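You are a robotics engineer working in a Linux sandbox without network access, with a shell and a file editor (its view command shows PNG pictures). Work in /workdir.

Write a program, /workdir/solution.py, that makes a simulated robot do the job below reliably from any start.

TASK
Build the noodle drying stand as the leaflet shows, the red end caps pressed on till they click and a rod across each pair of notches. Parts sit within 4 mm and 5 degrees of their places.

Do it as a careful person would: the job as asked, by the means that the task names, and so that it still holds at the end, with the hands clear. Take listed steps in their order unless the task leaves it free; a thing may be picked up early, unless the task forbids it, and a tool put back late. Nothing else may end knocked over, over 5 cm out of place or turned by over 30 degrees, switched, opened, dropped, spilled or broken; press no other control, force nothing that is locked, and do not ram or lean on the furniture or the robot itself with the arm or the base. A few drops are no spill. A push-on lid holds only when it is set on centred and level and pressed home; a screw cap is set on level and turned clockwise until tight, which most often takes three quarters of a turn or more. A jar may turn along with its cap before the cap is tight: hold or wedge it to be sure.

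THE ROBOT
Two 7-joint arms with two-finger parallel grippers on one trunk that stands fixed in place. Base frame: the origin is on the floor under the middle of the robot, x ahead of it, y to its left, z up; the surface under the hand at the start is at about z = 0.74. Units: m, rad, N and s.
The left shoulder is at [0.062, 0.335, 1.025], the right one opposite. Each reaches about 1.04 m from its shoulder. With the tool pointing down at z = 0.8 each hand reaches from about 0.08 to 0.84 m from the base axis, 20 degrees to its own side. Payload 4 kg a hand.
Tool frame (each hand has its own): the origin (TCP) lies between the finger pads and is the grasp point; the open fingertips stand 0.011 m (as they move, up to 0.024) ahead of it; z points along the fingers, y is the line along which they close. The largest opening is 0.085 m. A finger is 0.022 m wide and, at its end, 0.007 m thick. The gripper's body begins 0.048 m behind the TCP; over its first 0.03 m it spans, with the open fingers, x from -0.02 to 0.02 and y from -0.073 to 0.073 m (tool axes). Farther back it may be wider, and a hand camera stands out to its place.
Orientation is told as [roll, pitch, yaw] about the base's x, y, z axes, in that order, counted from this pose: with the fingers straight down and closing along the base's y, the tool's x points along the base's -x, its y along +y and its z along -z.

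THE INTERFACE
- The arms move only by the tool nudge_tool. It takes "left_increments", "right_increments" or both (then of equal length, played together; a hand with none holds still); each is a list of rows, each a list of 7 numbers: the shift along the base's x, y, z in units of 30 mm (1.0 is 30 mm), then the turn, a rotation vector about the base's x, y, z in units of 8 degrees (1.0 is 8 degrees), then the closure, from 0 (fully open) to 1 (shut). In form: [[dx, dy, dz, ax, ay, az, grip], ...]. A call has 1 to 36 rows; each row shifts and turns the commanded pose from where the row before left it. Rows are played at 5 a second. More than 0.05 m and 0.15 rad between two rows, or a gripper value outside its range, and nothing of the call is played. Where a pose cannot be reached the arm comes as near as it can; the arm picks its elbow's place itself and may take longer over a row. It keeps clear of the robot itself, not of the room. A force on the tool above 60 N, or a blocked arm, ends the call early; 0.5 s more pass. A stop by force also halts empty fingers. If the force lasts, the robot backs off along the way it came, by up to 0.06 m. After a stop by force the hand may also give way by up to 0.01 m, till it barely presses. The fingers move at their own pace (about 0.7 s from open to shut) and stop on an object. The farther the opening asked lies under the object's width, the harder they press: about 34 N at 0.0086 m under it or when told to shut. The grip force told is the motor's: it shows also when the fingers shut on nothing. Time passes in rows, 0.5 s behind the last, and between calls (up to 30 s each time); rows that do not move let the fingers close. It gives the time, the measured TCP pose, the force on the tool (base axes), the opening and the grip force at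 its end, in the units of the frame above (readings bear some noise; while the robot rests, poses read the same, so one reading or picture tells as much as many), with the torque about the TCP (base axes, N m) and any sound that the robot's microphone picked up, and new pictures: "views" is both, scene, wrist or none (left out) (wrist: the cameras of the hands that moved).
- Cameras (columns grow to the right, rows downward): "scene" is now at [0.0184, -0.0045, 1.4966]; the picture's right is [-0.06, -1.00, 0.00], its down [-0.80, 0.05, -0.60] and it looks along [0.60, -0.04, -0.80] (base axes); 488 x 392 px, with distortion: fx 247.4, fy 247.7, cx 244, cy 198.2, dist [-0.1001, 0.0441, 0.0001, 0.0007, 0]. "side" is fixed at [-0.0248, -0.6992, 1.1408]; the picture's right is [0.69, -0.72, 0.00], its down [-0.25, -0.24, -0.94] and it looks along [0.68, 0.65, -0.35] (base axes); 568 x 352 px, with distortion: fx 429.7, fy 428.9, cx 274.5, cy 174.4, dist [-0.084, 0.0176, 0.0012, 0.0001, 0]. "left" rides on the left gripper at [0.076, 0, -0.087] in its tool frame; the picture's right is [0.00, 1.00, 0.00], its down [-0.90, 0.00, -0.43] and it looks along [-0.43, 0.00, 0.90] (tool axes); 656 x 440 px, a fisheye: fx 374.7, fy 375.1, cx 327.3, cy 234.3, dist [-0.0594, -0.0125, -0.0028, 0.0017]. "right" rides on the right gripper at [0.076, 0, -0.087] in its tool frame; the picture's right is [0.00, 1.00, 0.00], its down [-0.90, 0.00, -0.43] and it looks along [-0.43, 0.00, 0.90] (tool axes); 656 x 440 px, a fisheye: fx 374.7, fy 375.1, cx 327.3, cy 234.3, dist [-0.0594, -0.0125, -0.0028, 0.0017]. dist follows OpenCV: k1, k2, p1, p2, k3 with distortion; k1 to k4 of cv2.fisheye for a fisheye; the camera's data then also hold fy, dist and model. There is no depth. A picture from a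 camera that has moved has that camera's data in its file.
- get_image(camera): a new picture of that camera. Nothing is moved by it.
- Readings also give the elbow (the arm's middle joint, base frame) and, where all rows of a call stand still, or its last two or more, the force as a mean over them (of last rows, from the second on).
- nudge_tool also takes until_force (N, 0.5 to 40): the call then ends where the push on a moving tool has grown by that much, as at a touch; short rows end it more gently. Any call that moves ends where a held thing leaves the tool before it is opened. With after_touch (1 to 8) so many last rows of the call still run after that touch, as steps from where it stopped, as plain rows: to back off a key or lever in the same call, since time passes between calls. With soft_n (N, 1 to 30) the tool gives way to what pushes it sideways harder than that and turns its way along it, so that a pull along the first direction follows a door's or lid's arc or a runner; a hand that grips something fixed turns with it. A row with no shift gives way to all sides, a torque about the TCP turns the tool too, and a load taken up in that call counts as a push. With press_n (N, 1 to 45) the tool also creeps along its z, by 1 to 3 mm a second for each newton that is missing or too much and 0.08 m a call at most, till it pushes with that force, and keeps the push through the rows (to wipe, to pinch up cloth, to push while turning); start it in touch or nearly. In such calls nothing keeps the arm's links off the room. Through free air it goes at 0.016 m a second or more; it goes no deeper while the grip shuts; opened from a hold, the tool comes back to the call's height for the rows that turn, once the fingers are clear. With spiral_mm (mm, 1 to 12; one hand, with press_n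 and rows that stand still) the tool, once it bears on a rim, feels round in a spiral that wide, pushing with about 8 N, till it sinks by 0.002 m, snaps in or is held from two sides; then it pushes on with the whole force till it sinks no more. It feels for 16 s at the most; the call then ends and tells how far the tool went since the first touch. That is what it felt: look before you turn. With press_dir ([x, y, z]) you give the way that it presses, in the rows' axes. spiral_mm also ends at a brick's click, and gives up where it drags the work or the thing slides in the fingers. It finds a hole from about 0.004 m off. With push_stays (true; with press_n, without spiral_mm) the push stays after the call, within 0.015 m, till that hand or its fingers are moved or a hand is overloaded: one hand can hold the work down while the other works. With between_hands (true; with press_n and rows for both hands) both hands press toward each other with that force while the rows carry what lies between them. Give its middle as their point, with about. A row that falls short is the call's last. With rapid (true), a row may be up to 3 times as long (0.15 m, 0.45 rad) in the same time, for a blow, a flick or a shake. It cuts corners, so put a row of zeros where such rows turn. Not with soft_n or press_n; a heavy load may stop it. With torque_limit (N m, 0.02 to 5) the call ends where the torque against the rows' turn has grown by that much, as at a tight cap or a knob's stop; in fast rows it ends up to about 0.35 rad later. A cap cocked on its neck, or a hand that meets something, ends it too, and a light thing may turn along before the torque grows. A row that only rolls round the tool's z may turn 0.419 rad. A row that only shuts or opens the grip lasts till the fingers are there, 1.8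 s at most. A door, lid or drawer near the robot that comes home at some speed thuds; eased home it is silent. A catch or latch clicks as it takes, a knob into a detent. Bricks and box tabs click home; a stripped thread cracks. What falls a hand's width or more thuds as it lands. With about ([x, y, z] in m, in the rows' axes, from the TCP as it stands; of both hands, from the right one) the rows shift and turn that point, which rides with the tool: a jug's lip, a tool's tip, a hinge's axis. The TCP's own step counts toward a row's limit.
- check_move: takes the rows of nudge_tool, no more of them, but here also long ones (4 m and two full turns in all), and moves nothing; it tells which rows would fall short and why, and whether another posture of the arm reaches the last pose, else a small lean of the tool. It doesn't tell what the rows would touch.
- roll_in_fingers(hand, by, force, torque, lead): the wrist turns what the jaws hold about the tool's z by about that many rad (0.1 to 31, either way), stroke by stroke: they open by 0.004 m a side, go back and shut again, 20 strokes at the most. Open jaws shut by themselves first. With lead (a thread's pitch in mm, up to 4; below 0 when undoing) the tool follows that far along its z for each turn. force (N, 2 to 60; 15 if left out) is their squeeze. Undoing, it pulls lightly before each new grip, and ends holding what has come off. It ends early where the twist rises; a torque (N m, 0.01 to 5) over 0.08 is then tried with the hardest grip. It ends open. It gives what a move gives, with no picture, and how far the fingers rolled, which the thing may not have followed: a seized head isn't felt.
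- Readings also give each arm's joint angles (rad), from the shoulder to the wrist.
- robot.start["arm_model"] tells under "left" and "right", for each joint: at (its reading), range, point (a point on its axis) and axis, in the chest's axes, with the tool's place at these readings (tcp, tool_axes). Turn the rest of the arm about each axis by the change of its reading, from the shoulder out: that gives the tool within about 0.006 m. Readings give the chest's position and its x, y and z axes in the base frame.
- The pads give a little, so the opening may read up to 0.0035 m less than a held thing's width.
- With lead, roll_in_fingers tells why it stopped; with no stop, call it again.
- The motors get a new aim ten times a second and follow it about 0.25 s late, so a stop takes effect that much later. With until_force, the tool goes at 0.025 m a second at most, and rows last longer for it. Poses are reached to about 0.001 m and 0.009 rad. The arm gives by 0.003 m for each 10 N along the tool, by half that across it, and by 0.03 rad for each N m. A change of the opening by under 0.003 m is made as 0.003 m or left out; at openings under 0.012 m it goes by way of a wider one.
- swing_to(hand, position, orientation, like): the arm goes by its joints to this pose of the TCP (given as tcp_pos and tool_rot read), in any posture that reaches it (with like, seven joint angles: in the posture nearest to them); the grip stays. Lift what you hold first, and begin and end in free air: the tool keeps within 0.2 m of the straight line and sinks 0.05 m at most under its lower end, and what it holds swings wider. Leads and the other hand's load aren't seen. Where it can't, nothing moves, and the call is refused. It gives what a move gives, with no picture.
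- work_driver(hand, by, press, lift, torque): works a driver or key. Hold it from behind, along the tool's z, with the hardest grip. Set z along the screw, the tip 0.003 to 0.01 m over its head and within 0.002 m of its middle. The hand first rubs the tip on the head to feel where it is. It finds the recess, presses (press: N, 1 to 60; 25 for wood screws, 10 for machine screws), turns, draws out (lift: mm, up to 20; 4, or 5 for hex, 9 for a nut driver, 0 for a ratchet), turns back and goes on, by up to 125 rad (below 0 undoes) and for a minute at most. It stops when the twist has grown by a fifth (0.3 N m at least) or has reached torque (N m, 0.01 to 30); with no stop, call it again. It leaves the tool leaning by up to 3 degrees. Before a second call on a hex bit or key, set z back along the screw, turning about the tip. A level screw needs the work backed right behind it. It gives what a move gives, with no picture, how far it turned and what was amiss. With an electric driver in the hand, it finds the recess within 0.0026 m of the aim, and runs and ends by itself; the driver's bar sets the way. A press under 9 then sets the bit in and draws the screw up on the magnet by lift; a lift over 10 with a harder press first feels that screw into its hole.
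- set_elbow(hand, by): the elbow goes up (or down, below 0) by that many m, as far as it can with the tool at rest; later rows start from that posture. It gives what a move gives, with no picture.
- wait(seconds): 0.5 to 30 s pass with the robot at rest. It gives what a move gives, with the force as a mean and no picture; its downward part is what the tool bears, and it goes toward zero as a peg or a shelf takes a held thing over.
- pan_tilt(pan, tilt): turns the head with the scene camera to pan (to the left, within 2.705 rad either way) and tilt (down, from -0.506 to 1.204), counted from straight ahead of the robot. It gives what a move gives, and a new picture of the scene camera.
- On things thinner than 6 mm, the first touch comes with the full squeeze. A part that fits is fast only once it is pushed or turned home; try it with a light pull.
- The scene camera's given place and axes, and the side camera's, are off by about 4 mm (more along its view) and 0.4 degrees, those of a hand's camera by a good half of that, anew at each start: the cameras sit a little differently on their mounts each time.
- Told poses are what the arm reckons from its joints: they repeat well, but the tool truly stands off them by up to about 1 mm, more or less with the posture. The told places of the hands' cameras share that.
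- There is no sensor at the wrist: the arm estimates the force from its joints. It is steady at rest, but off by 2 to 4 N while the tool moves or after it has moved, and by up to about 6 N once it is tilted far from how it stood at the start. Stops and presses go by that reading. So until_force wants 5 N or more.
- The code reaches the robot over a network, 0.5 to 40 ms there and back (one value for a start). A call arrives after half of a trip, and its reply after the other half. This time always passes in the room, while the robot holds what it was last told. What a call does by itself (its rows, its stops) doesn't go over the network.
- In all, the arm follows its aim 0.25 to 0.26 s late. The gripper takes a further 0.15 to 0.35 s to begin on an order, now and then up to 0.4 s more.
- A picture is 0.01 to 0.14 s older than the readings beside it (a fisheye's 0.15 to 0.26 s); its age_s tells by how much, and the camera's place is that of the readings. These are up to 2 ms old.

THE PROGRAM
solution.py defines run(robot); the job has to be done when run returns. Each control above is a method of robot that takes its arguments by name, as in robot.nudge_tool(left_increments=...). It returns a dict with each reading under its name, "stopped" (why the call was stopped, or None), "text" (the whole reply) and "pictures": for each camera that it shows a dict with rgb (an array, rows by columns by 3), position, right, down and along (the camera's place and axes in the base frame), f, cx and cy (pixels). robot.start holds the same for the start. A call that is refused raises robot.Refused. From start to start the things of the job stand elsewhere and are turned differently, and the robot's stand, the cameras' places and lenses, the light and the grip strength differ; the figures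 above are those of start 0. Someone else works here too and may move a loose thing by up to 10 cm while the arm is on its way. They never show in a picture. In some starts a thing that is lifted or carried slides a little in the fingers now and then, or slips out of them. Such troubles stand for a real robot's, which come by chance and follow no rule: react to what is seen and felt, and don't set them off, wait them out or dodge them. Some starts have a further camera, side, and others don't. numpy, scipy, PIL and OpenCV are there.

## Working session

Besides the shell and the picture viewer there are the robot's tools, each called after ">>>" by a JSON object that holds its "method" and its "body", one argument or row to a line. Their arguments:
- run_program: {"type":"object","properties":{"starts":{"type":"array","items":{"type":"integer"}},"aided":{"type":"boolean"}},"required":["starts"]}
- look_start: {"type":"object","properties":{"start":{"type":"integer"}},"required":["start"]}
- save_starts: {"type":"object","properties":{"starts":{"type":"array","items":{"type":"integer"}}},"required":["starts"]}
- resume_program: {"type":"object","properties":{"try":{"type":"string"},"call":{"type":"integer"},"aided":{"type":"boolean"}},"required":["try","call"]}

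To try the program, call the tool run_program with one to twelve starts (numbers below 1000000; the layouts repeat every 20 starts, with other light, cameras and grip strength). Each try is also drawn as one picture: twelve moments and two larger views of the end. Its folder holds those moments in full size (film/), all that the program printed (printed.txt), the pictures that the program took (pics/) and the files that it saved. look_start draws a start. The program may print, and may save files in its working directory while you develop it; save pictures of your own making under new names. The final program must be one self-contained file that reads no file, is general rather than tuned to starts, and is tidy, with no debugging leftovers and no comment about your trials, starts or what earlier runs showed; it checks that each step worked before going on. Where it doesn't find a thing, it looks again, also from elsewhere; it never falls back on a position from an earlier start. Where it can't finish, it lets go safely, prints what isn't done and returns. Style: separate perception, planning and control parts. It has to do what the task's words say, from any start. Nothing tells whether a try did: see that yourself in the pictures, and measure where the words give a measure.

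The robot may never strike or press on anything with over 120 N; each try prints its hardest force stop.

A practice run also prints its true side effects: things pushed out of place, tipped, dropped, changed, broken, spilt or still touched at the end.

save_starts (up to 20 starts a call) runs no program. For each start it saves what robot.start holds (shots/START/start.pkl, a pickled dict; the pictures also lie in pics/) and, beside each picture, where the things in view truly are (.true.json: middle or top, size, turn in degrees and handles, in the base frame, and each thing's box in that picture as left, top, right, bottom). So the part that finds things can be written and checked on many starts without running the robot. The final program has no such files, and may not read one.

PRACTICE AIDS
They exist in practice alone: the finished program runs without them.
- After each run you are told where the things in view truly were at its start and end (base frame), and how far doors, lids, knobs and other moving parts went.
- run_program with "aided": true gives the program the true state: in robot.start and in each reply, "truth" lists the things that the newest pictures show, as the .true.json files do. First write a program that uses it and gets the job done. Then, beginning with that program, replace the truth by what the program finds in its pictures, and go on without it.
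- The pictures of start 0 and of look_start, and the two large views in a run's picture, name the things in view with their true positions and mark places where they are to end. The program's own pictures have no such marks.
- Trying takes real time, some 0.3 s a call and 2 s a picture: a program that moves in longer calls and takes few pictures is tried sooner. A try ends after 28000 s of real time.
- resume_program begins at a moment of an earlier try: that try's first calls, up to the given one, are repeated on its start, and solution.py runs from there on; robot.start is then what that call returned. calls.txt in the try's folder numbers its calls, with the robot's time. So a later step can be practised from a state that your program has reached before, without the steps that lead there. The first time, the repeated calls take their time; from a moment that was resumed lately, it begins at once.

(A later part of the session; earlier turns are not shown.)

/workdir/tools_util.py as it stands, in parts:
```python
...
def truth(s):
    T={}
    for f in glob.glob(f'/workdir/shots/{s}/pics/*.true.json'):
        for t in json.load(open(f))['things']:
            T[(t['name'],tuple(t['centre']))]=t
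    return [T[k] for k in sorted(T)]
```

```bash
cd /workdir; cat src/2_perception.py
```

```text
# =============================================================================
# Perception: cameras, fitting the shapes' edges to pictures, finding things
# =============================================================================

EDGE_CONTRAST = 0.030       # least change of colour per pixel, over the brightness, at an edge
GOOD_FIT = 0.72             # share of a body's visible edges that the pictures have to show

# How far a fitted pose may stray from the expected one: shifts, then turns.
LYING_FLAT = np.array([0.01, 0.01, 0.0004, 0.003, 0.003, 0.1])          # about the room's axes
LYING_ANYHOW = np.array([0.01, 0.01, 0.01, 0.1, 0.1, 0.1])
UNDISTURBED = np.array([0.004, 0.004, 0.0006, 0.006, 0.006, 0.03])
BETWEEN_PADS = np.array([0.004, 0.0015, 0.004, 0.008, 0.05, 0.008])     # about the tool's axes
MOUNT_ERROR = np.array([0.002, 0.002, 0.003, 0.004, 0.004, 0.004])
ARM_ERROR = np.array([0.0004, 0.0004, 0.0004, 0.001, 0.001, 0.001])
TABLE_ERROR = 0.01


class View:
    """A picture with its camera. A hand's picture also has that hand's pose and opening."""

    def __init__(self, picture, tool=None, opening=0.0):
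        u, _, vt = np.linalg.svd(np.column_stack([picture[k] for k in ("right", "down", "along")]))
        self.told = self.pose = Pose(picture["position"], u @ vt)
        self.focal = np.array([picture["f"], picture.get("fy", picture["f"])])
        self.centre = np.array([picture["cx"], picture["cy"]])
        self.dist = np.r_[picture.get("dist", []), np.zeros(5)]
        self.fisheye = picture.get("model") == "fisheye"
        self.rgb = cv2.GaussianBlur(np.asarray(picture["rgb"], np.float32), (0, 0), 0.6)
        self.tool, self.opening = tool, opening

    def remount(self, error):
        """Correct the camera's told pose by a shift and a turn about its own axes."""
        self.pose = self.told @ Pose(error[:3], turn(error[3:6]))
        self.__dict__.pop("unblocked", None)
        return self

    def project(self, points):
        q, k = self.pose.unmap(points), self.dist
        x, y, z = q[..., 0], q[..., 1], q[..., 2]
        if self.fisheye:
            r = np.hypot(x, y) + 1e-12
            t = np.minimum(np.arctan2(r, z), 1.3)
            scale = t * np.polyval([k[3], k[2], k[1], k[0], 1], t * t) / r
            u, v = x * scale, y * scale
        else:
            x, y = x / np.maximum(z, 1e-3), y / np.maximum(z, 1e-3)
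            r2 = x * x + y * y
            scale = np.polyval([k[4], k[1], k[0], 1], r2)
            u = x * scale + 2 * k[2] * x * y + k[3] * (r2 + 2 * x * x)
            v = y * scale + 2 * k[3] * x * y + k[2] * (r2 + 2 * y * y)
        return np.stack([u, v], -1) * self.focal + self.centre

    def in_frame(self, pixels, border=3):
        size = np.array(self.rgb.shape[1::-1])
        return ((pixels > border) & (pixels < size - 1 - border)).all(-1)

    def sample(self, pixels, image=None):
        """The picture's values at a two-dimensional array of pixel places."""
        pixels = np.clip(pixels, -9999, 9999).astype(np.float32)
        return cv2.remap(self.rgb if image is None else image, pixels[..., 0], pixels[..., 1],
                         cv2.INTER_LINEAR, borderMode=cv2.BORDER_REPLICATE)

    def hidden(self, points, solids, margin):
        hidden = np.zeros(len(points), bool)
        for solid in solids:
            hidden |= solid.hides(self.pose.p, points, margin)
        return hidden

    def unblocked(self):
        """One where the hand's own fingers are not in the picture, else zero."""
        mask = np.ones(self.rgb.shape[:2], np.float32)
        for solid, _ in finger_solids(millimetres(self.opening)) if self.tool else ():
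            skin = self.tool.map(solid.skin(0.01))
            skin = skin[self.pose.unmap(skin)[:, 2] > 0.03]
            if len(skin) > 2:
                cv2.fillConvexPoly(mask, cv2.convexHull(self.project(skin).astype(np.int32)), 0)
        return cv2.erode(mask, np.ones((9, 9), np.uint8))

    def shows(self, pixels):
        free = self.sample(pixels.reshape(-1, pixels.shape[-2], 2), self.unblocked) > 0.99
        return self.in_frame(pixels) & free.reshape(pixels.shape[:-1])


# ---- the edges of the shapes: rows of (point, direction, whether it marks an end) ----

def line_edge(a, b, step=0.006, end=False):
    a, b = np.array(a, float), np.array(b, float)
    count = max(int(np.linalg.norm(b - a) / step), 1)
    points = a + np.outer((np.arange(count) + 0.5) / count, b - a)
    return np.c_[points, np.tile(unit(b - a), (count, 1)), np.full(count, end)]


def ring_edge(pose, radius, count=20, end=True):
    angles = np.linspace(0, 2 * np.pi, count, endpoint=False)
    spokes = np.c_[np.cos(angles), np.sin(angles), 0 * angles]
    return np.c_[pose.map(radius * spokes), np.cross(UP, spokes) @ pose.R.T, np.full(count, end)]


def loop_edge(corners, step, end=False):
    return np.vstack([line_edge(a, b, step, end) for a, b in zip(corners, np.roll(corners, -1, 0))])


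def flank_edges(radius, z0, z1, eye, step=0.006):
    """The two lines along which a cylinder turns away from the eye."""
    middle = np.arctan2(eye[1], eye[0])
    spread = np.arccos(min(radius / np.hypot(eye[0], eye[1]), 1))
    flanks = [radius * heading(middle + s * spread) for s in (1, -1)]
    return np.vstack([line_edge(f + z0 * UP, f + z1 * UP, step) for f in flanks])


SQUARE = np.array([(1, 1), (1, -1), (-1, -1), (-1, 1)])


@functools.lru_cache(None)
def fixed_edges(kind):
    if kind == "base":
        top = np.c_[SQUARE, np.ones(4)] * BASE_SIZE / 2
        holes = [ring_edge(Pose((x * HOLE_X, y * HOLE_Y, top[0, 2])), HOLE_RADIUS) for x, y in SQUARE]
        return np.vstack([loop_edge(top, 0.008), *holes])
    if kind == "leaflet":
        sheet = np.c_[np.zeros(4), SQUARE * (LEAFLET_WIDTH / 2, LEAFLET_HEIGHT / 2) + (0, LEAFLET_HEIGHT / 2)]
        return loop_edge(sheet @ turn(LEAFLET_LEAN * Y).T, 0.01)
    if kind == "rail":
        h, w, l = RAIL_HEIGHT / 2, RAIL_WIDTH / 2, RAIL_LENGTH / 2
        edges = [line_edge((-h, s * w, -l), (-h, s * w, l)) for s in (1, -1)]
        edges += [line_edge((h, s * w, a), (h, s * w, b)) for s in (1, -1) for a, b in rail_teeth()]
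        edges += [line_edge((h, -w, z), (h, w, z), end=True) for z in rail_teeth().ravel()[1:-1]]
        for s in (1, -1):
            edges.append(loop_edge(np.c_[SQUARE * (h, w), np.full(4, s * l)], 0.004, True))
            edges += [ring_edge(Pose((x, 0, s * HOLE_Y), axes_along(X)), 0.0055, 12) for x in (h, -h)]
        return np.vstack(edges)
    rings = {
        "post": [(-POST_LENGTH / 2, POST_RADIUS), (SHOULDER, POST_RADIUS), (POST_LENGTH / 2, 0.003)],
        "cap": [(-CAP_LENGTH / 2, CAP_RADIUS), (CAP_LENGTH / 2 - 0.0007, CAP_RADIUS - 0.0007)],
        "rod": [(z, ROD_RADIUS) for z in both(ROD_LENGTH)],
    }
    return np.vstack([ring_edge(Pose(z * UP), radius) for z, radius in rings[kind]])


def visible_edges(view, body, others):
    """The body's edge points that the view can see, with their directions and end marks."""
    edges = fixed_edges(body.kind)
    eye = body.pose.unmap(view.pose.p)
    for solid in SOLIDS[body.kind]:
        if solid.is_round:
            radius, half, z = solid.half[0], solid.half[2], solid.pose.p[2]
            flanks = flank_edges(radius, z - half + 0.002, z + half - 0.003, eye, min(0.006, half / 5))
            edges = np.vstack([edges, flanks])
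    points = body.pose.map(edges[:, :3])
    keep = view.shows(view.project(points)) & ~view.hidden(points, body.solids(), -0.0004)
    keep[keep] = ~view.hidden(points[keep], others, 0.0008)
    return points[keep], edges[keep, 3:6] @ body.pose.R.T, edges[keep, 6] > 0


def edge_profiles(view, points, directions, offsets):
    """Each edge point's pixel, its normal, and the contrast at the offsets along that normal."""
    pixels = view.project(points)
    along = unit(view.project(points + 0.001 * directions) - pixels)
    normals = along[:, ::-1] * (1, -1)
    steps = np.r_[offsets[0] - 1, offsets[0] - 0.5, offsets, offsets[-1] + 0.5, offsets[-1] + 1]
    places = pixels[:, None] + steps[:, None] * normals[:, None]
    colours = sum(view.sample(places + a * along[:, None]) for a in (-1.5, 0, 1.5)) / 3
    change = np.linalg.norm(colours[:, 4:] - colours[:, :-4], axis=2) / 2
    return pixels, normals, change, np.linalg.norm(colours[:, 2:-2], axis=2) + 40


class Matches:
    """For each visible edge point of a body, the picture's edge within reach (pixels) of it."""

    def __init__(self, view, body, others, reach):
        self.view = view
        self.points, directions, self.ends = visible_edges(view, body, others)
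        self.found = np.zeros(len(self.points), bool)
        self.offsets = np.zeros(len(self.points))
        self.normals = np.zeros((len(self.points), 2))
        if not len(self.points):
            return
        steps = np.arange(-reach - 0.5, reach + 0.6, 0.5)
        pixels, self.normals, change, level = edge_profiles(view, self.points, directions, steps)
        before, here, after = change[:, :-2], change[:, 1:-1], change[:, 2:]
        contrast = here / level[:, 1:-1]
        peaks = (here >= before) & (here > after) & (contrast > EDGE_CONTRAST)
        merit = peaks * np.sqrt(contrast) * np.exp(-(steps[1:-1] / reach) ** 2)
        best = np.arange(len(merit)), merit.argmax(1)
        curve = np.minimum(before[best] + after[best] - 2 * here[best], -1e-6)
        self.found = peaks[best]
        self.offsets = (steps[1:-1][best[1]] + 0.25 * (before[best] - after[best]) / curve) * self.found

    def slopes(self, frame):
        """How the offsets shrink as the body shifts along, and turns about, the frame's axes."""
        pixels = self.view.project(self.points)
        push = np.column_stack([((self.view.project(self.points + 1e-4 * a) - pixels) * self.normals).sum(1)
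                                for a in np.eye(3)]) * self.found[:, None] / 1e-4
        return np.c_[push @ frame.R, np.cross(self.points - frame.p, push) @ frame.R]


def robust_step(slopes, offsets, so_far, leeway, reach):
    """The step that best removes the offsets, heedless of stray ones, with so_far + step in the leeway."""
    step = np.zeros(len(leeway))
    for softness in (reach, reach / 2, reach / 3, reach / 3):
        weighted = slopes.T / (1 + ((offsets - slopes @ step) / softness) ** 2) ** 2
        step = np.linalg.solve(weighted @ slopes + np.diag(leeway ** -2.0),
                               weighted @ offsets - so_far / leeway ** 2)
    return step


class Fit:
    """A body at its fitted pose, and how well the pictures bear that out."""

    def __init__(self, body, views, others):
        self.body, self.pose = body, body.pose
        matches = [Matches(view, body, others, 2.0) for view in views]
        hits = np.concatenate([m.found & (np.abs(m.offsets) < 1.3) for m in matches])
        ends = np.concatenate([m.ends for m in matches])
        self.count = len(hits)
        self.sides = hits[~ends].sum() / ((~ends).sum() + 1)
        self.ends = hits[ends].sum() / (ends.sum() + 1)
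        self.support = 0.6 * self.sides + 0.4 * self.ends

    @property
    def good(self):
        return self.support > GOOD_FIT


def fit_body(body, views, others=(), leeway=UNDISTURBED, axes=np.eye(3), reaches=(6, 4, 2, 2)):
    """Shift and turn a body, within the leeway about the given axes, till its edges match."""
    def moved(x):
        return Pose(body.pose.p + axes @ x[:3], turn(axes @ x[3:]) @ body.pose.R)

    x = np.zeros(6)
    for reach in reaches:
        start = moved(x)
        matches = [Matches(view, Body(body.kind, start), others, reach) for view in views]
        slopes = np.vstack([m.slopes(Pose(start.p, axes)) for m in matches])
        x = x + robust_step(slopes, np.concatenate([m.offsets for m in matches]), x, leeway, reach)
    return Fit(Body(body.kind, moved(x)), views, others)


def best_fit(bodies, views, others=(), **how):
    return max((fit_body(body, views, others, **how) for body in bodies), key=lambda fit: fit.support)


# ---- coarse finding, on maps of level planes ----

class Plan:
    """A square grid on the table, about a centre."""

    def __init__(self, centre, radius, step):
        self.step, self.size = step, 2 * int(radius / step) + 1
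        self.centre = np.array([centre[0], centre[1], 0])

    def points(self, z, angle=0.0):
        """The grid at a height, turned by the angle: rows run along that heading."""
        ticks = (np.arange(self.size) - self.size // 2) * self.step
        return (self.centre + z * UP + ticks[None, :, None] * heading(angle)
                + ticks[:, None, None] * heading(angle + np.pi / 2))

    def turned(self, image, angle):
        """A map made on the unturned grid, as on the grid turned by the angle."""
        warp = cv2.getRotationMatrix2D((self.size // 2, self.size // 2), np.degrees(angle), 1)
        return cv2.warpAffine(image, warp, (self.size, self.size))

    def place(self, row, column, z, angle=0.0):
        u, v = (column - self.size // 2) * self.step, (row - self.size // 2) * self.step
        return self.centre + z * UP + u * heading(angle) + v * heading(angle + np.pi / 2)

    def mean(self, image, length, width):
        return cv2.blur(image, tuple(2 * int(d / self.step / 2) + 1 for d in (length, width)))

    def peaks(self, score, spacing, least, most):
        """(score, row, column) of the highest separate peaks."""
        tops = score >= cv2.dilate(score, np.ones((2 * int(spacing / self.step) + 1,) * 2, np.uint8))
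        rows, columns = np.nonzero(tops & (score > least))
        return sorted(zip(score[rows, columns], rows, columns), reverse=True)[:most]


def ramp(value, low, high):
    return np.clip((value - low) / (high - low), 0, 1).astype(np.float32)


def colour_map(view, points):
    """The view's colours at a grid of points, and where it shows them."""
    pixels = view.project(points)
    return view.sample(pixels), view.shows(pixels)


class Palette:
    """Tells materials by their colour against the table's, as one camera sees it."""

    def __init__(self, views, base):
        grid = Plan(base.p, 0.3, 0.005).points(base.p[2] - BASE_SIZE[2] / 2)
        inside = np.abs(base.unmap(grid)[..., :2]) - BASE_SIZE[:2] / 2
        beside = (inside[..., 0] < 0) & (inside[..., 1] > 0.02)
        colours = np.vstack([colours[shown & beside] for colours, shown in (colour_map(v, grid) for v in views)])
        low, high = np.percentile(colours[:, 0], (20, 50))
        self.table = np.median(colours[(colours[:, 0] >= low) & (colours[:, 0] <= high)], axis=0)

    def split(self, colours):
        """Brightness in red, redness and blueness, as logarithms against the table's."""
        r, g, b = np.moveaxis(np.log((colours + 4) / (self.table + 4)), -1, 0)
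        return r, r - g, b - g

    def wood(self, colours):
        bright, red, blue = self.split(colours)
        return ramp(bright, 0.0, 0.25) * ramp(-blue, 0.02, 0.1) * ramp(-np.abs(red - 0.1), -0.45, -0.35)

    def red(self, colours):
        _, red, blue = self.split(colours)
        return ramp(red, 0.45, 0.7) * ramp(-blue, -0.45, -0.3)

    def white(self, colours):
        bright, red, blue = self.split(colours)
        return ramp(bright, 0.15, 0.4) * ramp(blue - red, 0.1, 0.2)

    def thing(self, colours):
        """Anything coloured that is not the table; white and grey are dust, paper and walls."""
        bright, red, blue = self.split(colours)
        grey = np.hypot(red + 0.15, blue - 0.08) < 0.13
        return ((bright > 0.3) | (np.hypot(red, blue) > 0.25)) & ~grey & (colours.max(-1) > 0.6 * self.table.max())


def find_base(view):
    """The base's rough pose: the oblong of its size that is warmest in colour against its border."""
    plan = Plan((0.52, 0), 0.6, 0.004)
    top = NOMINAL_TABLE + BASE_SIZE[2]
    colours, shown = colour_map(view, plan.points(top))
    warmth = (colours[..., 0] - colours[..., 2]) * shown
    candidates = []
    for angle in np.radians(np.arange(-90, 90, 3)):
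        image = plan.turned(warmth, angle)
        score = 2 * plan.mean(image, *BASE_SIZE[:2]) - plan.mean(image, *BASE_SIZE[:2] + 0.04)
        row, column = np.unravel_index(score.argmax(), score.shape)
        place = plan.place(row, column, top - BASE_SIZE[2] / 2, angle)
        candidates.append((score.max(), Pose(place, turn(angle * UP))))
    return max(candidates, key=lambda c: c[0])[1]


def calibrate(views, base):
    """The mounting error of the views' camera and the base's pose, from views of the base.

    Besides these, each view gets a small error of its own, for the arm's posture.
    """
    loose = LYING_FLAT + [0.01, 0.01, 0.005, 0, 0, 0]
    leeway = np.r_[MOUNT_ERROR, 0.02, 0.02, TABLE_ERROR, 1e-5, 1e-5, 0.1, np.tile(ARM_ERROR, len(views))]
    x = np.zeros(len(leeway))
    for view in views:
        view.remount(x[:6])
    fits = [fit_body(Body("base", base), [view], (), loose, reaches=(12, 8, 6, 4, 2)) for view in views]
    used = [(view, fit.pose) for view, fit in zip(views, fits) if fit.sides > 0.8 and fit.count > 60]
    if len(used) < 5:
        return None
    views, poses = zip(*used)
    for _ in range(3):
        common = Pose(base.p + x[6:9], turn(x[9:12]) @ base.R)
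        slopes, offsets = [], []
        for i, (view, pose) in enumerate(zip(views, poses)):
            m, mine = Matches(view, Body("base", pose), (), 2.0), slice(12 + 6 * i, 18 + 6 * i)
            rows = np.zeros((len(m.points), len(x)))
            rows[:, :6], rows[:, 6:12] = -m.slopes(view.pose), m.slopes(Pose(common.p))
            rows[:, mine] = m.slopes(Pose(view.tool.p))
            lead = np.r_[pose.p - common.p, turn_vector(pose.R @ common.R.T)]
            slopes.append(rows)
            offsets.append(m.offsets + rows[:, 6:12] @ lead - rows[:, mine] @ x[mine])
        x = x + robust_step(np.vstack(slopes), np.concatenate(offsets), x, leeway, 20.0)
        common = Pose(base.p + x[6:9], turn(x[9:12]) @ base.R)
        poses = [fit_body(Body("base", common), [view.remount(x[:6])], reaches=(4, 2)).pose for view in views]
    DBG.append(x)
    return x[:6], Fit(Body("base", common), views, ())

DBG=[]
```

```bash
cd /workdir; cat src/probe_ctl.py; cat pt.py; cat ik_test.py; cat show.py; cat tools_util.py
```

```text
# temporary probe: survey views + joint log
import pickle
class Reach:
    def __init__(self, start, hand):
        model = start["arm_model"][hand]
        chest = Pose(start["chest position"], np.array(start["chest axes"]).T)
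        points, tcp = chest.map(model["point"]), chest.map(model["tcp"])
        tool = chest.R @ np.array(model["tool_axes"]).T
        self.side = SIDE[hand]
        self.shoulder, elbow, wrist = points[1], points[3], points[5]
        self.upper, self.fore, self.hand = (np.linalg.norm(a - b) for a, b in ((elbow, self.shoulder), (wrist, elbow), (tcp, wrist)))
        self.roll_sign = -np.sign(chest.R @ model["axis"][6] @ tool[:, 2])
        self.roll_zero = 0.0
        self.roll_zero = model["at"][6] - self.roll(wrist - elbow, tool)
    def roll(self, forearm, axes):
        x, y, _ = forearm @ axes
        return wrap(self.roll_zero + self.roll_sign * np.arctan2(y, x))
    def posture(self, pose, swivel=0.2):
        line = pose.p - self.hand * pose.axis - self.shoulder
        span = np.linalg.norm(line); u = line / span
        along = (self.upper**2 - self.fore**2 + span**2) / (2 * span)
        off = np.sqrt(max(self.upper**2 - along**2, 0)); up = unit(UP - u * u[2])
        forearm = unit(line - along * u - off * (np.cos(swivel) * up + np.sin(swivel) * self.side * np.cross(up, u)))
        return span, np.arccos(np.clip(forearm @ pose.axis, -1, 1)), self.roll(forearm, pose.R)
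LOG=[]
class Arm:
    def __init__(s,robot,h): s.r=robot; s.h=h; s.last=robot.start; s.k=Reach(robot.start,h); s.g=0
    @property
    def pose(s): return Pose(s.last[s.h+'_tcp_pos'],Rotation.from_euler('xyz',s.last[s.h+'_tool_rot']).as_matrix()@FINGERS_DOWN)
    def go(s,goal):
        a=s.pose; l0,y0=lean_and_yaw(a.R); l1,y1=lean_and_yaw(goal.R); best=None
        for w in (-1,0,1):
            dy=wrap(y1-y0)+2*np.pi*w
            n=int(max(1,np.ceil(np.linalg.norm(goal.p-a.p)/0.04),np.ceil(np.hypot(np.linalg.norm(l1-l0),dy)/0.11)))
            path=[Pose(a.p+(goal.p-a.p)*t,tool_axes(l0+(l1-l0)*t,y0+dy*t)) for t in np.linspace(0,1,n+1)]
            q=np.unwrap([s.last[s.h+'_joint angles'][6]]+[s.k.posture(p,0.2)[2] for p in path])
            if best is None or abs(q[-1])<best[0]: best=(abs(q[-1]),path)
        path=best[1]
        rows=[[*map(float,(q.p-p.p)/0.03),*map(float,turn_vector(q.R@p.R.T)/np.radians(8)),s.g] for p,q in zip(path,path[1:])]+[[0]*6+[s.g]]
        while rows:
            s.last=o=s.r.nudge_tool(**{s.h+'_increments':rows[:12]}); 
            LOG.append(dict(t='move',h=s.h,rows=rows[:12],pose=(s.pose.p,s.pose.R),q=o[s.h+'_joint angles'],elbow=o[s.h+'_elbow'],pred=s.k.posture(s.pose),short='out of reach' in o['text'])); rows=rows[12:]
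    def pic(s,tag,cam=None):
        o=s.r.get_image(camera=cam or s.h); d=dict(o['pictures'][cam or s.h]); d['rgb']=cv2.imencode('.png',d['rgb'])[1]
        LOG.append(dict(t='pic',tag=tag,cam=cam or s.h,pic=d,pose=(s.pose.p,s.pose.R),w=s.last[s.h+'_grip_width'],truth=o.get('truth')))
    def view(s,target,lean,yaw,dist):
        best=None; aim=np.array([0.076,0,-0.087])+dist*np.array([-0.21,0,0.98])
        for dx,dy,dw in itertools.product(np.arange(-.5,.51,.1),np.arange(-.5,.51,.1),(0,-.4,.4)):
            R=tool_axes(np.array([lean[0]+dx,lean[1]+dy,0]),yaw+dw); p=Pose(target-R@aim,R); d,q6,q7=s.k.posture(p)
            if p.p[2]<0.975: p=p.shifted(-p.axis*(0.975-p.p[2])/-p.axis[2]); d,q6,q7=s.k.posture(p)
            if d>0.69 or d<0.33 or q6>1.85 or abs(q7)>2.55: continue
            c=dx*dx+dy*dy+0.1*dw*dw
            if best is None or c<best[0]: best=(c,p)
        if best: s.go(best[1])
        return best
def run(robot):
    try:
        A={h:Arm(robot,h) for h in SIDE}; LOG.append(dict(t='start',model=robot.start['arm_model']))
        park={h:Pose((0.36,0.5*SIDE[h],1.10),tool_axes(np.zeros(3),SIDE[h]*1.57)) for h in SIDE}
        for h,a in A.items(): a.go(Pose([*a.pose.p[:2],1.09],tool_axes(np.zeros(3),-0.3*np.sign(a.last[h+'_joint angles'][6])*-SIDE[h]))); a.go(park[h])
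        A['right'].pic('scene','scene')
        b=np.array([t for t in robot.start['truth'] if t['name']=='wooden base'][0]['centre'])+[0,0,0.015]
        for h,a in A.items():
            s=SIDE[h]
            for lean,yaw,dist in (((0,0),s*1.57,0.40),((0,-0.5),s*1.57,0.34),((-s*0.5,-0.1),s*2.4,0.32),((0,-0.1),s*3.14,0.30),((s*0.3,-0.2),s*3.6,0.34),((0,-0.2),s*4.7,0.36)):
                if a.view(b,lean,yaw,dist): a.pic('calib')
            for d,lean,yaw in (((-0.16,0),(0,0),s*3.14),((-0.10,s*0.27),(0,0),s*3.14),((0.0,s*0.27),(-s*0.3,-0.1),s*1.57),((0.12,s*0.27),(0,-0.2),s*1.57)):
                if a.view(b+[*d,-0.03],lean,yaw,0.37): a.pic('survey')
            a.go(park[h])
    finally: pickle.dump(LOG,open('log.pkl','wb'))
    print(sum(l.get('short',0) for l in LOG),'short')
import sys,time,importlib.util
exec(open('src/1_geometry.py').read()+open('src/2_perception.py').read())
from show import pics,montage
def mkview(l):
    tool=Pose(*l['pose'])
    if l['cam'] not in SIDE: return View(l['pic'])
    return View(l['pic'],tool,l['w'])
def draw(v,bodies,others=(),sc=1,mask=True):
    im=np.clip(v.rgb,0,255).astype(np.uint8)[...,::-1].copy()
    if mask: im[v.unblocked<0.5]+=np.uint8([40,0,0])
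    im=cv2.resize(im,None,fx=sc,fy=sc,interpolation=cv2.INTER_CUBIC)
    for b in bodies:
        m=Matches(v,b,[s for o in bodies if o is not b for s in o.solids()]+list(others),2.0)
        for p,ok in zip(v.project(m.points),m.found&(np.abs(m.offsets)<1.3)):
            cv2.circle(im,tuple(np.round(((p+0.5)*sc-0.5)*16).astype(int)),12,(0,255,0) if ok else (255,0,255),-1,cv2.LINE_AA,4)
    return im

def setup(r):
    L=pics(r); out={}
    for h in SIDE:
        V=[mkview(l) for l in L if l['cam']==h]
        b=fit_body(Body('base',find_base(V[0])),V[:1],(),LYING_FLAT,reaches=(12,8,6,4,2)).pose
        x,f=calibrate(V,b)
        for v in V: v.remount(x)
        out[h]=(V,f.pose,Palette(V,f.pose),x)
    return L,out
import sys,pickle,numpy as np
import solution as S
from solution import *
class Chain:
    def __init__(s,m):
        s.at=np.array(m['at']); s.P=np.array(m['point'])+[0,0,1.0248]; s.A=unit(np.array(m['axis'])); s.tool=Pose(np.array(m['tcp'])+[0,0,1.0248],Rotation.from_matrix(np.array(m['tool_axes']).T).as_matrix()); s.lim=np.array(m['range'])
    def fk(s,q):
        T=Pose(); P=[];A=[]
        for p,a,R in zip(s.P,s.A,turn(s.A*(q-s.at)[:,None])):
            P.append(T.map(p)); A.append(T.R@a); T=T@Pose(p-R@p,R)
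        T=T@s.tool; P=np.array(P);A=np.array(A)
        return T,np.vstack([np.cross(A,T.p-P).T,A.T])
D=[]
for r in ('012_start2','012_start6','012_start8','012_start11','012_start15'):
    L=pickle.load(open('runs/'+r+'/log.pkl','rb')); C={h:Chain(L[0]['model'][h]) for h in SIDE}; q={h:C[h].at for h in SIDE}
    for l in L:
        if l['t']!='move': continue
        h=l['h']; c=C[h]; x=q[h].copy(); T=c.fk(x)[0]
        for row in l['rows']:
            G=Pose(T.p+np.array(row[:3])*0.03,turn(np.array(row[3:6])*np.radians(8))@T.R)
            for f in (0.33,0.5,1,1):
                F,J=c.fk(x); x=x+np.linalg.pinv(J)@np.r_[G.p-F.p,turn_vector(G.R@F.R.T)]*f
            T=G
        qq=np.array(l['q']); n=np.linalg.svd(c.fk(qq)[1])[2][-1]; n*=np.sign(n[0]) 
        if not l['short']: D.append((r,h,len(l['rows']),(qq-x)@n,qq,n,q[h]))
        q[h]=qq
e=np.array([d[3] for d in D]); print(len(e),e.std(),np.percentile(np.abs(e),[50,90,99]))
A=np.array([-(d[4]+d[6])/2*d[5]*d[2] for d in D]); A=np.c_[A,[d[5][3]*d[2] for d in D]]
x=np.linalg.lstsq(A,e,rcond=None)[0]; print(x,(e-A@x).std())
for d in sorted(D,key=lambda d:-abs(d[3]))[:8]: print(d[:3],round(d[3],2),np.round(d[6],1),np.round(d[4],1),np.round(d[5],1))
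import sys,pickle,cv2,numpy as np
def pics(run):
    L=[l for l in pickle.load(open(run+'/log.pkl','rb')) if l.get('t','pic')=='pic']
    for l in L:
        if l['pic']['rgb'].ndim<3: l['pic']['rgb']=cv2.imdecode(l['pic']['rgb'],1)
    return L
def montage(ims,cols=3,out='tmp/a.png'):
    ims=list(ims)
    while len(ims)%cols: ims.append(0*ims[0])
    cv2.imwrite(out,np.vstack([np.hstack(ims[i:i+cols]) for i in range(0,len(ims),cols)]))
if __name__=='__main__':
    L=pics(sys.argv[1])
    if len(sys.argv)==2:
        print(' | '.join(f"{i} {l['tag']}" for i,l in enumerate(L))); sys.exit()
    ims=[]
    for i in map(int,sys.argv[2:]):
        im=cv2.resize(L[i]['pic']['rgb'][...,::-1],(656,440)); cv2.putText(im,f"{i} {L[i]['tag']}",(5,18),0,0.6,(0,255,255),1); ims.append(im)
    montage(ims)
import pickle, json, glob, numpy as np, cv2
def load(s): return pickle.load(open(f'/workdir/shots/{s}/start.pkl','rb'))
def truth(s):
    T={}
    for f in glob.glob(f'/workdir/shots/{s}/pics/*.true.json'):
        for t in json.load(open(f))['things']:
            T[(t['name'],tuple(t['centre']))]=t
    return [T[k] for k in sorted(T)]
```

```bash
cd /workdir; cat exp7.py; cat t2.py; python -c "
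from tools_util import *
for t in truth(8): print(t)
"
```

```text
import numpy as np, cv2, pickle, copy
from scipy.spatial.transform import Rotation as Rot
from scipy.optimize import least_squares
from scipy import ndimage as ndi
R0=np.diag([-1.,1.,-1.])
def rpy2R(r): return Rot.from_euler('xyz',r).as_matrix()@R0
class W:
    things=[]; log=[]; held=None; full=[]; rel=None; n=0; lastheld=None
def note(o,tag):
    T=o.get('truth')
    if T is None: return
    new=[(t['name'],tuple(t['centre']),t['yaw'],t['tilt']) for t in T]
    old=W.things
    ch=[n for n in new if not any(m[0]==n[0] and np.abs(np.subtract(m[1],n[1])).max()<0.0025 and abs(m[3]-n[3])<3 for m in old)]
    gone=[m for m in old if not any(m[0]==n[0] and np.abs(np.subtract(m[1],n[1])).max()<0.0025 and abs(m[3]-n[3])<3 for n in new)]
    keep=[m for m in gone if not any(n[0]==m[0] for n in ch)]
    W.things=new+keep
    s=''
    for n in ch:
        s+=f'\n        {n}'
        if W.held is not None and W.held[1]==n[0]:
            p,R=W.held[0].pose(); s+=' rel '+str(np.round((np.array(n[1])-p)@R*1e3,1))
    W.full.append(tag+s)
    if W.held is not None:
        a,name=W.held[:2]; p,R=a.pose(); c=[t for t in new if t[0]==name]
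        if c:
            t=min(c,key=lambda t:np.linalg.norm(np.array(t[1])-p)); rel=np.r_[(np.array(t[1])-p)@R*1e3,t[3],t[2]]
            if W.rel is None: W.rel=rel; W.t0=o['time_s']
            elif np.abs(rel-W.rel)[:3].max()>2.2 and np.linalg.norm(rel[:3])<90 and 'down' not in tag:
                print('SLIDE',W.n,name,'dt %.1f'%(o['time_s']-W.t0),np.round(W.rel),'->',np.round(rel),tag[:60]); W.rel=rel
    for n in ch:
        if old and (W.held is None or W.held[1]!=n[0]) and W.lastheld!=n[0] and any(m[0]==n[0] for m in gone): print('MOVED',W.n,[m for m in gone if m[0]==n[0]],n,tag[:50])
def things(name): return [t for t in W.things if t[0]==name]
class Arm:
    def __init__(s,robot,h):
        s.r=robot; s.h=h; s.last=robot.start; s.g=0.; s.e=np.zeros(3); s.sync()
    def pose(s): return np.array(s.last[s.h+'_tcp_pos']),rpy2R(s.last[s.h+'_tool_rot'])
    def sync(s):
        s.cp,s.cR=s.pose(); e=np.array(s.last[s.h+'_tool_rot'])
        if np.abs((e-s.e+np.pi)%(2*np.pi)-np.pi).max()>0.03: s.e=s.e+(e-s.e+np.pi)%(2*np.pi)-np.pi
    def rows(s,p,e,step=0.04):
        p=np.array(p,float); e=np.array(e,float); p0=s.cp.copy(); e0=s.e.copy()
        n=int(max(1,np.ceil(np.linalg.norm(p-p0)/step),np.ceil(np.linalg.norm(e-e0)/0.11))); out=[]
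        for i in range(1,n+1):
            q=p0+(p-p0)*i/n; R=rpy2R(e0+(e-e0)*i/n)
            out.append([float(v) for v in [*(q-s.cp)/0.03,*Rot.from_matrix(R@s.cR.T).as_rotvec()/np.radians(8),s.g]]); s.cp=q; s.cR=R
        s.e=e; return out
    def play(s,rows,tag='',**kw):
        while rows:
            s.last=o=s.r.nudge_tool(**{s.h+'_increments':rows[:36]},**kw); rows=rows[36:]
            if o['stopped']: break
        h=s.h; p,R=s.pose()
        extra=[l for l in o['text'].split('\n') if not l.startswith(('left_','right_','chest','head','time_s','truth','pictures','right joints allow','left joints allow','stopped in'))]
        note(o,f"{o['time_s']:6.1f} {h} {tag} {o[h+'_tcp_pos']} err {np.round((p-s.cp)*1e3,1)} F {o[h+'_force']} w {o[h+'_grip_width']} {(o['stopped'] or '')[:90]} {extra or ''}")
        if o['stopped'] or 'press_n' in kw or np.linalg.norm(p-s.cp)>0.0015: s.sync()
        return o
    def still(s,n=1): return [[0,0,0,0,0,0,s.g]]*n
    def move(s,p,e=None,step=0.04,tag='move'):
        if e is None: e=s.e
        p=np.array(p,float)
        for i in range(2):
            s.play(s.rows(p+[0,0,0.003],e,step)+s.still()+s.rows(p,e)+s.still(),tag)
            if np.linalg.norm(s.pose()[0]-p)<0.0015: break
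    def down(s,d,f=8): return s.play(s.rows(s.cp-[0,0,d],s.e,0.004),'down',until_force=f)
    def grip(s,w):
        s.g=float(np.clip(1-w/0.085,0,1)); return s.play(s.still(2),'grip')
    def up(s,z): s.move([s.cp[0],s.cp[1],z],tag='up')
    def pic(s,tag,c=None):
        o=s.r.get_image(camera=c or s.h); d=o['pictures'][c or s.h]
        W.log.append(dict(tag=tag,cam=c or s.h,pic=d,truth=o.get('truth'),pose=s.pose(),w=s.last[s.h+'_grip_width']))
        note(o,'   pic '+tag); return Cam(d)
class Cam:
    def __init__(s,d):
        s.p=np.array(d['position'],float)
        R=np.array([d['right'],d['down'],d['along']],float)
        u,_,vt=np.linalg.svd(R); s.R=u@vt
        s.fx=d['f']; s.fy=d.get('fy',d['f']); s.cx=d['cx']; s.cy=d['cy']
        s.k=np.array(d.get('dist',[0]*5),float); s.fish=d.get('model')=='fisheye'
        s.rgb=d.get('rgb')
    def project(s,P):
        q=(np.asarray(P,float)-s.p)@s.R.T
        x,y,z=q[...,0],q[...,1],q[...,2]; k=s.k
        if s.fish:
            r=np.hypot(x,y)+1e-12; t=np.arctan2(r,z); t2=t*t
            d=t*(1+t2*(k[0]+t2*(k[1]+t2*(k[2]+t2*k[3]))))/r
            u,v=x*d,y*d
        else:
            z=np.maximum(z,1e-6); x=x/z;y=y/z;r2=x*x+y*y
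            d=1+r2*(k[0]+r2*(k[1]+r2*k[4]))
            u=x*d+2*k[2]*x*y+k[3]*(r2+2*x*x); v=y*d+k[2]*(r2+2*y*y)+2*k[3]*x*y
        return np.stack([s.fx*u+s.cx,s.fy*v+s.cy],-1)
    def rays(s,uv):
        uv=np.asarray(uv,float); u=(uv[...,0]-s.cx)/s.fx; v=(uv[...,1]-s.cy)/s.fy; k=s.k
        if s.fish:
            r=np.hypot(u,v)+1e-12; t=r.copy()
            for _ in range(20):
                t2=t*t; t=r/(1+t2*(k[0]+t2*(k[1]+t2*(k[2]+t2*k[3]))))
            d=np.stack([u/r*np.sin(t),v/r*np.sin(t),np.cos(t)],-1)
        else:
            x,y=u.copy(),v.copy()
            for _ in range(20):
                r2=x*x+y*y; d=1+r2*(k[0]+r2*(k[1]+r2*k[4]))
                x,y=(u-2*k[2]*x*y-k[3]*(r2+2*x*x))/d,(v-k[2]*(r2+2*y*y)-2*k[3]*x*y)/d
            d=np.stack([x,y,np.ones_like(x)],-1); d/=np.linalg.norm(d,axis=-1,keepdims=True)
        return d@s.R
    def on_z(s,uv,z):
        d=s.rays(uv); return s.p+d*((z-s.p[2])/d[...,2])[...,None]
    def plane(s,o,ex,ey,nx,ny):
        i,j=np.meshgrid(np.arange(nx),np.arange(ny))
        P=np.array(o)+i[...,None]*np.array(ex)+j[...,None]*np.array(ey)
        uv=s.project(P).astype(np.float32)
        return cv2.remap(s.rgb,uv[...,0],uv[...,1],cv2.INTER_CUBIC)
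def sample(c,P,img):
    uv=c.project(P).astype(np.float32)
    return ndi.map_coordinates(img,[uv[...,1],uv[...,0]],order=1,mode='nearest')
def hole(c,p,r):
    g=c.rgb.astype(np.float32)[...,0]
    res=0.0003;n=80
    i,j=np.meshgrid(np.arange(-n,n+1),np.arange(-n,n+1),indexing='ij')
    uv=c.project(p)
    if not(16<uv[0]<640 and 16<uv[1]<424): return None
    im=sample(c,p+np.stack([i*res,j*res,0*i],-1),g)
    k=int(r*1.5/res); a,b=np.mgrid[-k:k+1,-k:k+1]; T=(np.hypot(a,b)*res>r).astype(np.float32)
    m=cv2.matchTemplate(im.astype(np.float32),T,cv2.TM_CCOEFF_NORMED); q=np.unravel_index(m.argmax(),m.shape)
    if m.max()<0.85: return None
    p=p+np.array([q[0]+k-n,q[1]+k-n,0])*res
    for it in range(2):
        th=np.linspace(0,2*np.pi,48,endpoint=False); e=np.stack([np.cos(th),np.sin(th),0*th],-1)
        rr=r+np.arange(-0.003,0.00301,0.0001)
        pr=sample(c,p+e[:,None]*rr[None,:,None],g)
        lo=pr[:,:8].mean(1,keepdims=True); hi=pr[:,-8:].mean(1,keepdims=True)
        fr=np.clip((pr-lo)/np.maximum(hi-lo,1),0,1); re=rr[-1]+0.00005-fr.sum(1)*0.0001
        A=np.c_[e[:,:2],np.ones(48)]; x=np.linalg.lstsq(A,re,rcond=None)[0]
        p=p+[x[0],x[1],0]
    return p if np.std(A@x-re)<0.0003 else None
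def bp(b,u,v,z=None): return np.array([b[0]+u*np.cos(b[3])-v*np.sin(b[3]),b[1]+u*np.sin(b[3])+v*np.cos(b[3]),b[2] if z is None else z])
UV=((0.06,0.122),(-0.06,0.122),(0.06,-0.122),(-0.06,-0.122))
def corr(c,x):
    c=copy.copy(c); c.p=c.p+x[:3]@c.R; c.R=Rot.from_rotvec(x[3:6]).as_matrix().T@c.R; return c
def wrap(d): return np.radians((d+90+90)%180-90)
def tbase():
    t=things('wooden base')[0]; return np.array([t[1][0],t[1][1],0.77,wrap(t[2])])
def calib(a):
    b0=tbase(); obs=[]; cams=[]
    for d,e in (((0,0,0.93),(0,0,0)),((0,0,0.95),(0.45,0,0)),((0,0,0.95),(-0.3,0,0)),((-0.05,0,0.95),(0,-0.4,0)),((0,0,1.06),(0,0,0)),((0,0.0,0.98),(0,0,-1.57)),((0,0,0.98),(0,0,-3.14))):
        a.move([b0[0]+d[0],b0[1]+d[1],d[2]],e); c=a.pic('calib'); cams.append(c)
        for k,uv in enumerate(UV):
            h=hole(c,bp(b0,*uv),0.0082)
            if h is not None: obs.append((len(cams)-1,k,c.project(h)))
    def res(x):
        cs=[corr(c,x) for c in cams]
        return np.concatenate([cs[i].project(bp(x[6:],*UV[k]))-uv for i,k,uv in obs]+[x[:3]/0.003*0.2,x[3:6]/0.004*0.2])
    r=least_squares(res,np.r_[np.zeros(6),b0],x_scale=1e-3)
    
    a.x=r.x[:6]; a.move([b0[0],b0[1],1.06],(0,0,0)); return r.x[6:]

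class Lost(Exception): pass
def carry(a,p,e=None):
    a.move(p,e)
    if a.last[a.h+'_grip_width']<0.005:
        a.last=a.r.wait(seconds=2); name=W.held[1]; W.held=None; W.lastheld=name; note(a.last,'lost')
        print('LOST',W.n,name,'dt %.1f'%(a.last['time_s']-2-W.t0),things(name)); a.g=0; a.up(1.05); a.pic('lost','scene'); a.pic('lost'); W.ok=False; raise Lost
def pick(a,name,sel,pose,w):
    W.n+=1; W.lastheld=None
    for i in range(3):
        t=sel(); p,e=pose(t)
        a.grip(w); a.move([p[0],p[1],1.0],e); a.move(p+[0,0,0.06],e)
        if np.abs(np.subtract(sel()[1],t[1])).max()>0.002: a.up(1.0); continue
        a.move(p+[0,0,0.03],e); a.down(0.03)
        if np.abs(np.subtract(sel()[1],t[1])).max()>0.002: a.up(1.0); continue
        W.lastheld=name; a.grip(0); W.held=(a,name); W.rel=None; a.play(a.still()); return p,e
def put(a,d,w,f=8):
    a.down(d,f); W.held=None; a.grip(w); a.up(1.0)
def back(a,p,e,w):
    carry(a,[p[0],p[1],a.cp[2]],e); carry(a,p+[0,0,0.03],e); put(a,0.03,w)
def job(robot):
    W.ok=True
    L=Arm(robot,'left');a=Arm(robot,'right'); note(robot.start,'start')
    L.move([0.40,0.45,1.10]); b=calib(a)
    P=sorted(things('post'),key=lambda t:-t[1][0])
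    for t0,uv in zip(P,UV):
      try:
        p,e=pick(a,'post',lambda:min(things('post'),key=lambda t:np.linalg.norm(np.subtract(t[1],t0[1]))),lambda t:(np.array([t[1][0],t[1][1],0.885]),(0,0,0)),0.04)
        carry(a,[a.cp[0],a.cp[1],0.95]); carry(a,[a.cp[0],a.cp[1]+0.07,0.95])
        if np.abs(tbase()-b)[:2].max()>0.002: b=tbase()
        h=bp(b,*uv,0.95); carry(a,[h[0],a.cp[1],0.95]); carry(a,h)
        if np.abs(W.rel[:3]-[0,0,54]).max()>3: a.pic('slid post'); print('rel',W.rel)
        if not W.ok: back(a,p,e,0.04); continue
        put(a,0.08,0.04)
        if not any(np.linalg.norm(np.array(t[1])-bp(b,*uv,0.836))<0.004 for t in things('post')): print('post not in'); W.ok=False
      except Lost: pass
    for u,t0 in zip((0.06,-0.06),sorted(things('notched rail'),key=lambda t:t[1][0])):
      try:
        def sel(): return min([t for t in things('notched rail') if t[1][2]<0.8],key=lambda t:np.linalg.norm(np.subtract(t[1],t0[1])))
        def pose(t): return np.array([t[1][0],t[1][1],0.768]),(0,0,wrap(t[2])-np.pi/2)
        p,e=pick(a,'notched rail',sel,pose,0.034); r0=W.rel.copy()
        carry(a,[a.cp[0],a.cp[1],0.985]); carry(a,bp(b,u,0,0.985),(0,0,b[3]-np.pi/2))
        if np.abs(W.rel-r0)[:3].max()>2.5: a.pic('slid rail'); W.ok=False
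        if not W.ok: back(a,p,e,0.036); continue
        put(a,0.075,0.036)
        if not any(np.linalg.norm(np.array(t[1])-bp(b,u,0,0.905))<0.004 for t in things('notched rail')): print('rail not on'); W.ok=False
      except Lost: pass
    for uv,t0 in zip(UV,things('red end cap')):
      try:
        def sel(): return min(things('red end cap'),key=lambda t:np.linalg.norm(np.subtract(t[1],t0[1])))
        def pose(t):
            near=t[1][1]>b[1]-0.27 and t[1][0]>b[0]-0.15
            return np.array([t[1][0],t[1][1]-(0.005 if near else 0),0.768]),((0,-0.33,1.57-2*np.pi) if near else (0,0,0))
        t=sel()
        if t[1][0]>b[0]+0.1: continue
        p,e=pick(a,'red end cap',sel,pose,0.036); r0=W.rel.copy()
        carry(a,[a.cp[0],a.cp[1],0.99]); d=p-t[1]; d[2]=0
        carry(a,bp(b,*uv,0.99)+d)
        if np.abs(W.rel-r0)[:3].max()>2.5: a.pic('slid cap'); back(a,p,e,0.036); continue
        if not W.ok: back(a,p,e,0.036); continue
        put(a,0.05,0.036,7)
      except Lost: pass
    a.move([0.42,-0.45,1.10],(0,0,0)); a=L
    for v,t0 in zip((-0.09,-0.054,-0.018,0.018,0.054,0.09),[t for t in things('noodle rod') if t[1][2]>0.753]):
      try:
        def sel(): return min(things('noodle rod'),key=lambda t:np.linalg.norm(np.subtract(t[1],t0[1])))
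        def pose(t): return np.array([t[1][0],t[1][1],max(0.7655,t[1][2]+0.014)]),(0,0,wrap(t[2]))
        p,e=pick(a,'noodle rod',sel,pose,0.028); r0=W.rel.copy()
        carry(a,[a.cp[0],a.cp[1],0.98]); carry(a,bp(b,0,v+0.0055,0.98),(-0.4,0,b[3]))
        if np.abs(W.rel-r0)[:3].max()>2.5: a.pic('slid rod')
        if not W.ok: back(a,p,e,0.028); continue
        put(a,0.07,0.022,6); print('rod',v,np.round(1e3*(np.array(min(things('noodle rod'),key=lambda t:np.linalg.norm(t[1]-bp(b,0,v,0.911)))[1])-bp(b,0,v,0.911))),end=' ')
      except Lost: pass
def run(robot):
    try: job(robot)
    finally: pickle.dump(W.log,open('log.pkl','wb')); open('full.txt','w').write('\n'.join(W.full))
exec(open('pt.py').read())
ims=[]
for r in (2,6,8,11,15):
    L,o=setup(f'runs/012_start{r}'); T=[t for t in L[0]['truth'] if t['name']=='wooden base'][0]
    for h,(V,b,P,x) in o.items():
        print(r,h,np.round(x*1e3,1),np.round((b.p-T['centre'])*1e3,1),np.round(np.degrees(turn_vector(b.R)[2]),2),T['yaw']+90,P.table.round(),[int(Palette([v],b).table[0]) for v in V[:7]])
        if r in (2,8,15):
            v=V[6 if h=='right' else 7]; im=np.dstack([P.white(v.rgb),P.wood(v.rgb),P.red(v.rgb)])*255; im[(im.max(2)<60)&P.thing(v.rgb)]=(0,140,200); im[~P.thing(v.rgb)]*=0.5
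            ims.append(im.astype(np.uint8))
montage(ims)
{'name': 'noodle rod', 'centre': [0.458, 0.255, 0.746], 'size': [0.012, 0.012, 0.19], 'yaw': -74.0, 'tilt': 90, 'foot_top_z': [0.739, 0.753], 'box': [458, 68, 491, 211]}
{'name': 'noodle rod', 'centre': [0.474, 0.069, 0.758], 'size': [0.012, 0.012, 0.19], 'yaw': -89.0, 'tilt': 90, 'foot_top_z': [0.751, 0.765], 'box': [324, 72, 337, 228]}
{'name': 'noodle rod', 'centre': [0.483, 0.034, 0.758], 'size': [0.012, 0.012, 0.19], 'yaw': -90.0, 'tilt': 90, 'foot_top_z': [0.751, 0.765], 'box': [292, 79, 309, 234]}
{'name': 'noodle rod', 'centre': [0.483, 0.106, 0.758], 'size': [0.012, 0.012, 0.19], 'yaw': -90.0, 'tilt': 90, 'foot_top_z': [0.751, 0.765], 'box': [354, 79, 372, 234]}
{'name': 'noodle rod', 'centre': [0.483, 0.14, 0.758], 'size': [0.012, 0.012, 0.19], 'yaw': -90.0, 'tilt': 90, 'foot_top_z': [0.751, 0.765], 'box': [378, 80, 405, 234]}
{'name': 'noodle rod', 'centre': [0.483, 0.178, 0.758], 'size': [0.012, 0.012, 0.19], 'yaw': -90.0, 'tilt': 90, 'foot_top_z': [0.751, 0.765], 'box': [405, 81, 437, 234]}
{'name': 'notched rail', 'centre': [0.34, -0.135, 0.75], 'size': [0.276, 0.022, 0.02], 'yaw': -92.0, 'tilt': 0, 'foot_top_z': [0.74, 0.76], 'box': [72, 27, 275, 88]}
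{'name': 'notched rail', 'centre': [0.408, -0.155, 0.75], 'size': [0.276, 0.022, 0.02], 'yaw': -87.0, 'tilt': 0, 'foot_top_z': [0.74, 0.76], 'box': [68, 82, 260, 136]}
{'name': 'post', 'centre': [0.443, -0.437, 0.831], 'size': [0.016, 0.016, 0.183], 'yaw': -90.0, 'tilt': 0, 'foot_top_z': [0.74, 0.923], 'box': [-43, 154, 21, 199]}
{'name': 'post', 'centre': [0.498, -0.437, 0.831], 'size': [0.016, 0.016, 0.183], 'yaw': -90.0, 'tilt': 0, 'foot_top_z': [0.74, 0.923], 'box': [-35, 186, 26, 234]}
{'name': 'post', 'centre': [0.553, -0.437, 0.831], 'size': [0.016, 0.016, 0.183], 'yaw': -90.0, 'tilt': 0, 'foot_top_z': [0.74, 0.923], 'box': [-25, 217, 34, 277]}
{'name': 'post', 'centre': [0.608, -0.437, 0.831], 'size': [0.016, 0.016, 0.183], 'yaw': -90.0, 'tilt': 0, 'foot_top_z': [0.74, 0.923], 'box': [-16, 244, 45, 315]}
{'name': 'red end cap', 'centre': [0.383, -0.336, 0.751], 'size': [0.022, 0.022, 0.022], 'yaw': -94.0, 'tilt': 0, 'foot_top_z': [0.74, 0.762], 'box': [45, 100, 65, 121]}
{'name': 'red end cap', 'centre': [0.556, -0.374, 0.751], 'size': [0.022, 0.022, 0.022], 'yaw': -88.0, 'tilt': 0, 'foot_top_z': [0.74, 0.762], 'box': [49, 209, 63, 227]}
{'name': 'red end cap', 'centre': [0.624, -0.375, 0.751], 'size': [0.022, 0.022, 0.022], 'yaw': -102.0, 'tilt': 0, 'foot_top_z': [0.74, 0.762], 'box': [58, 247, 73, 264]}
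{'name': 'wooden base', 'centre': [0.536, -0.169, 0.755], 'size': [0.284, 0.16, 0.03], 'yaw': -90.0, 'tilt': 0, 'foot_top_z': [0.74, 0.77], 'box': [59, 135, 261, 264]}
```

```bash
cd /workdir; python show.py runs/012_start8; python show.py runs/012_start8 0 1 4 7 8 9 10 17 18; ls shots/8/pics
```

```text
0 scene | 1 calib | 2 calib | 3 calib | 4 calib | 5 calib | 6 calib | 7 survey | 8 survey | 9 survey | 10 survey | 11 calib | 12 calib | 13 calib | 14 calib | 15 calib | 16 calib | 17 survey | 18 survey | 19 survey | 20 survey
000_left.json
000_left.png
000_left.true.json
000_right.json
000_right.png
000_right.true.json
000_scene.json
000_scene.png
000_scene.true.json
000_side.json
000_side.png
000_side.true.json
```

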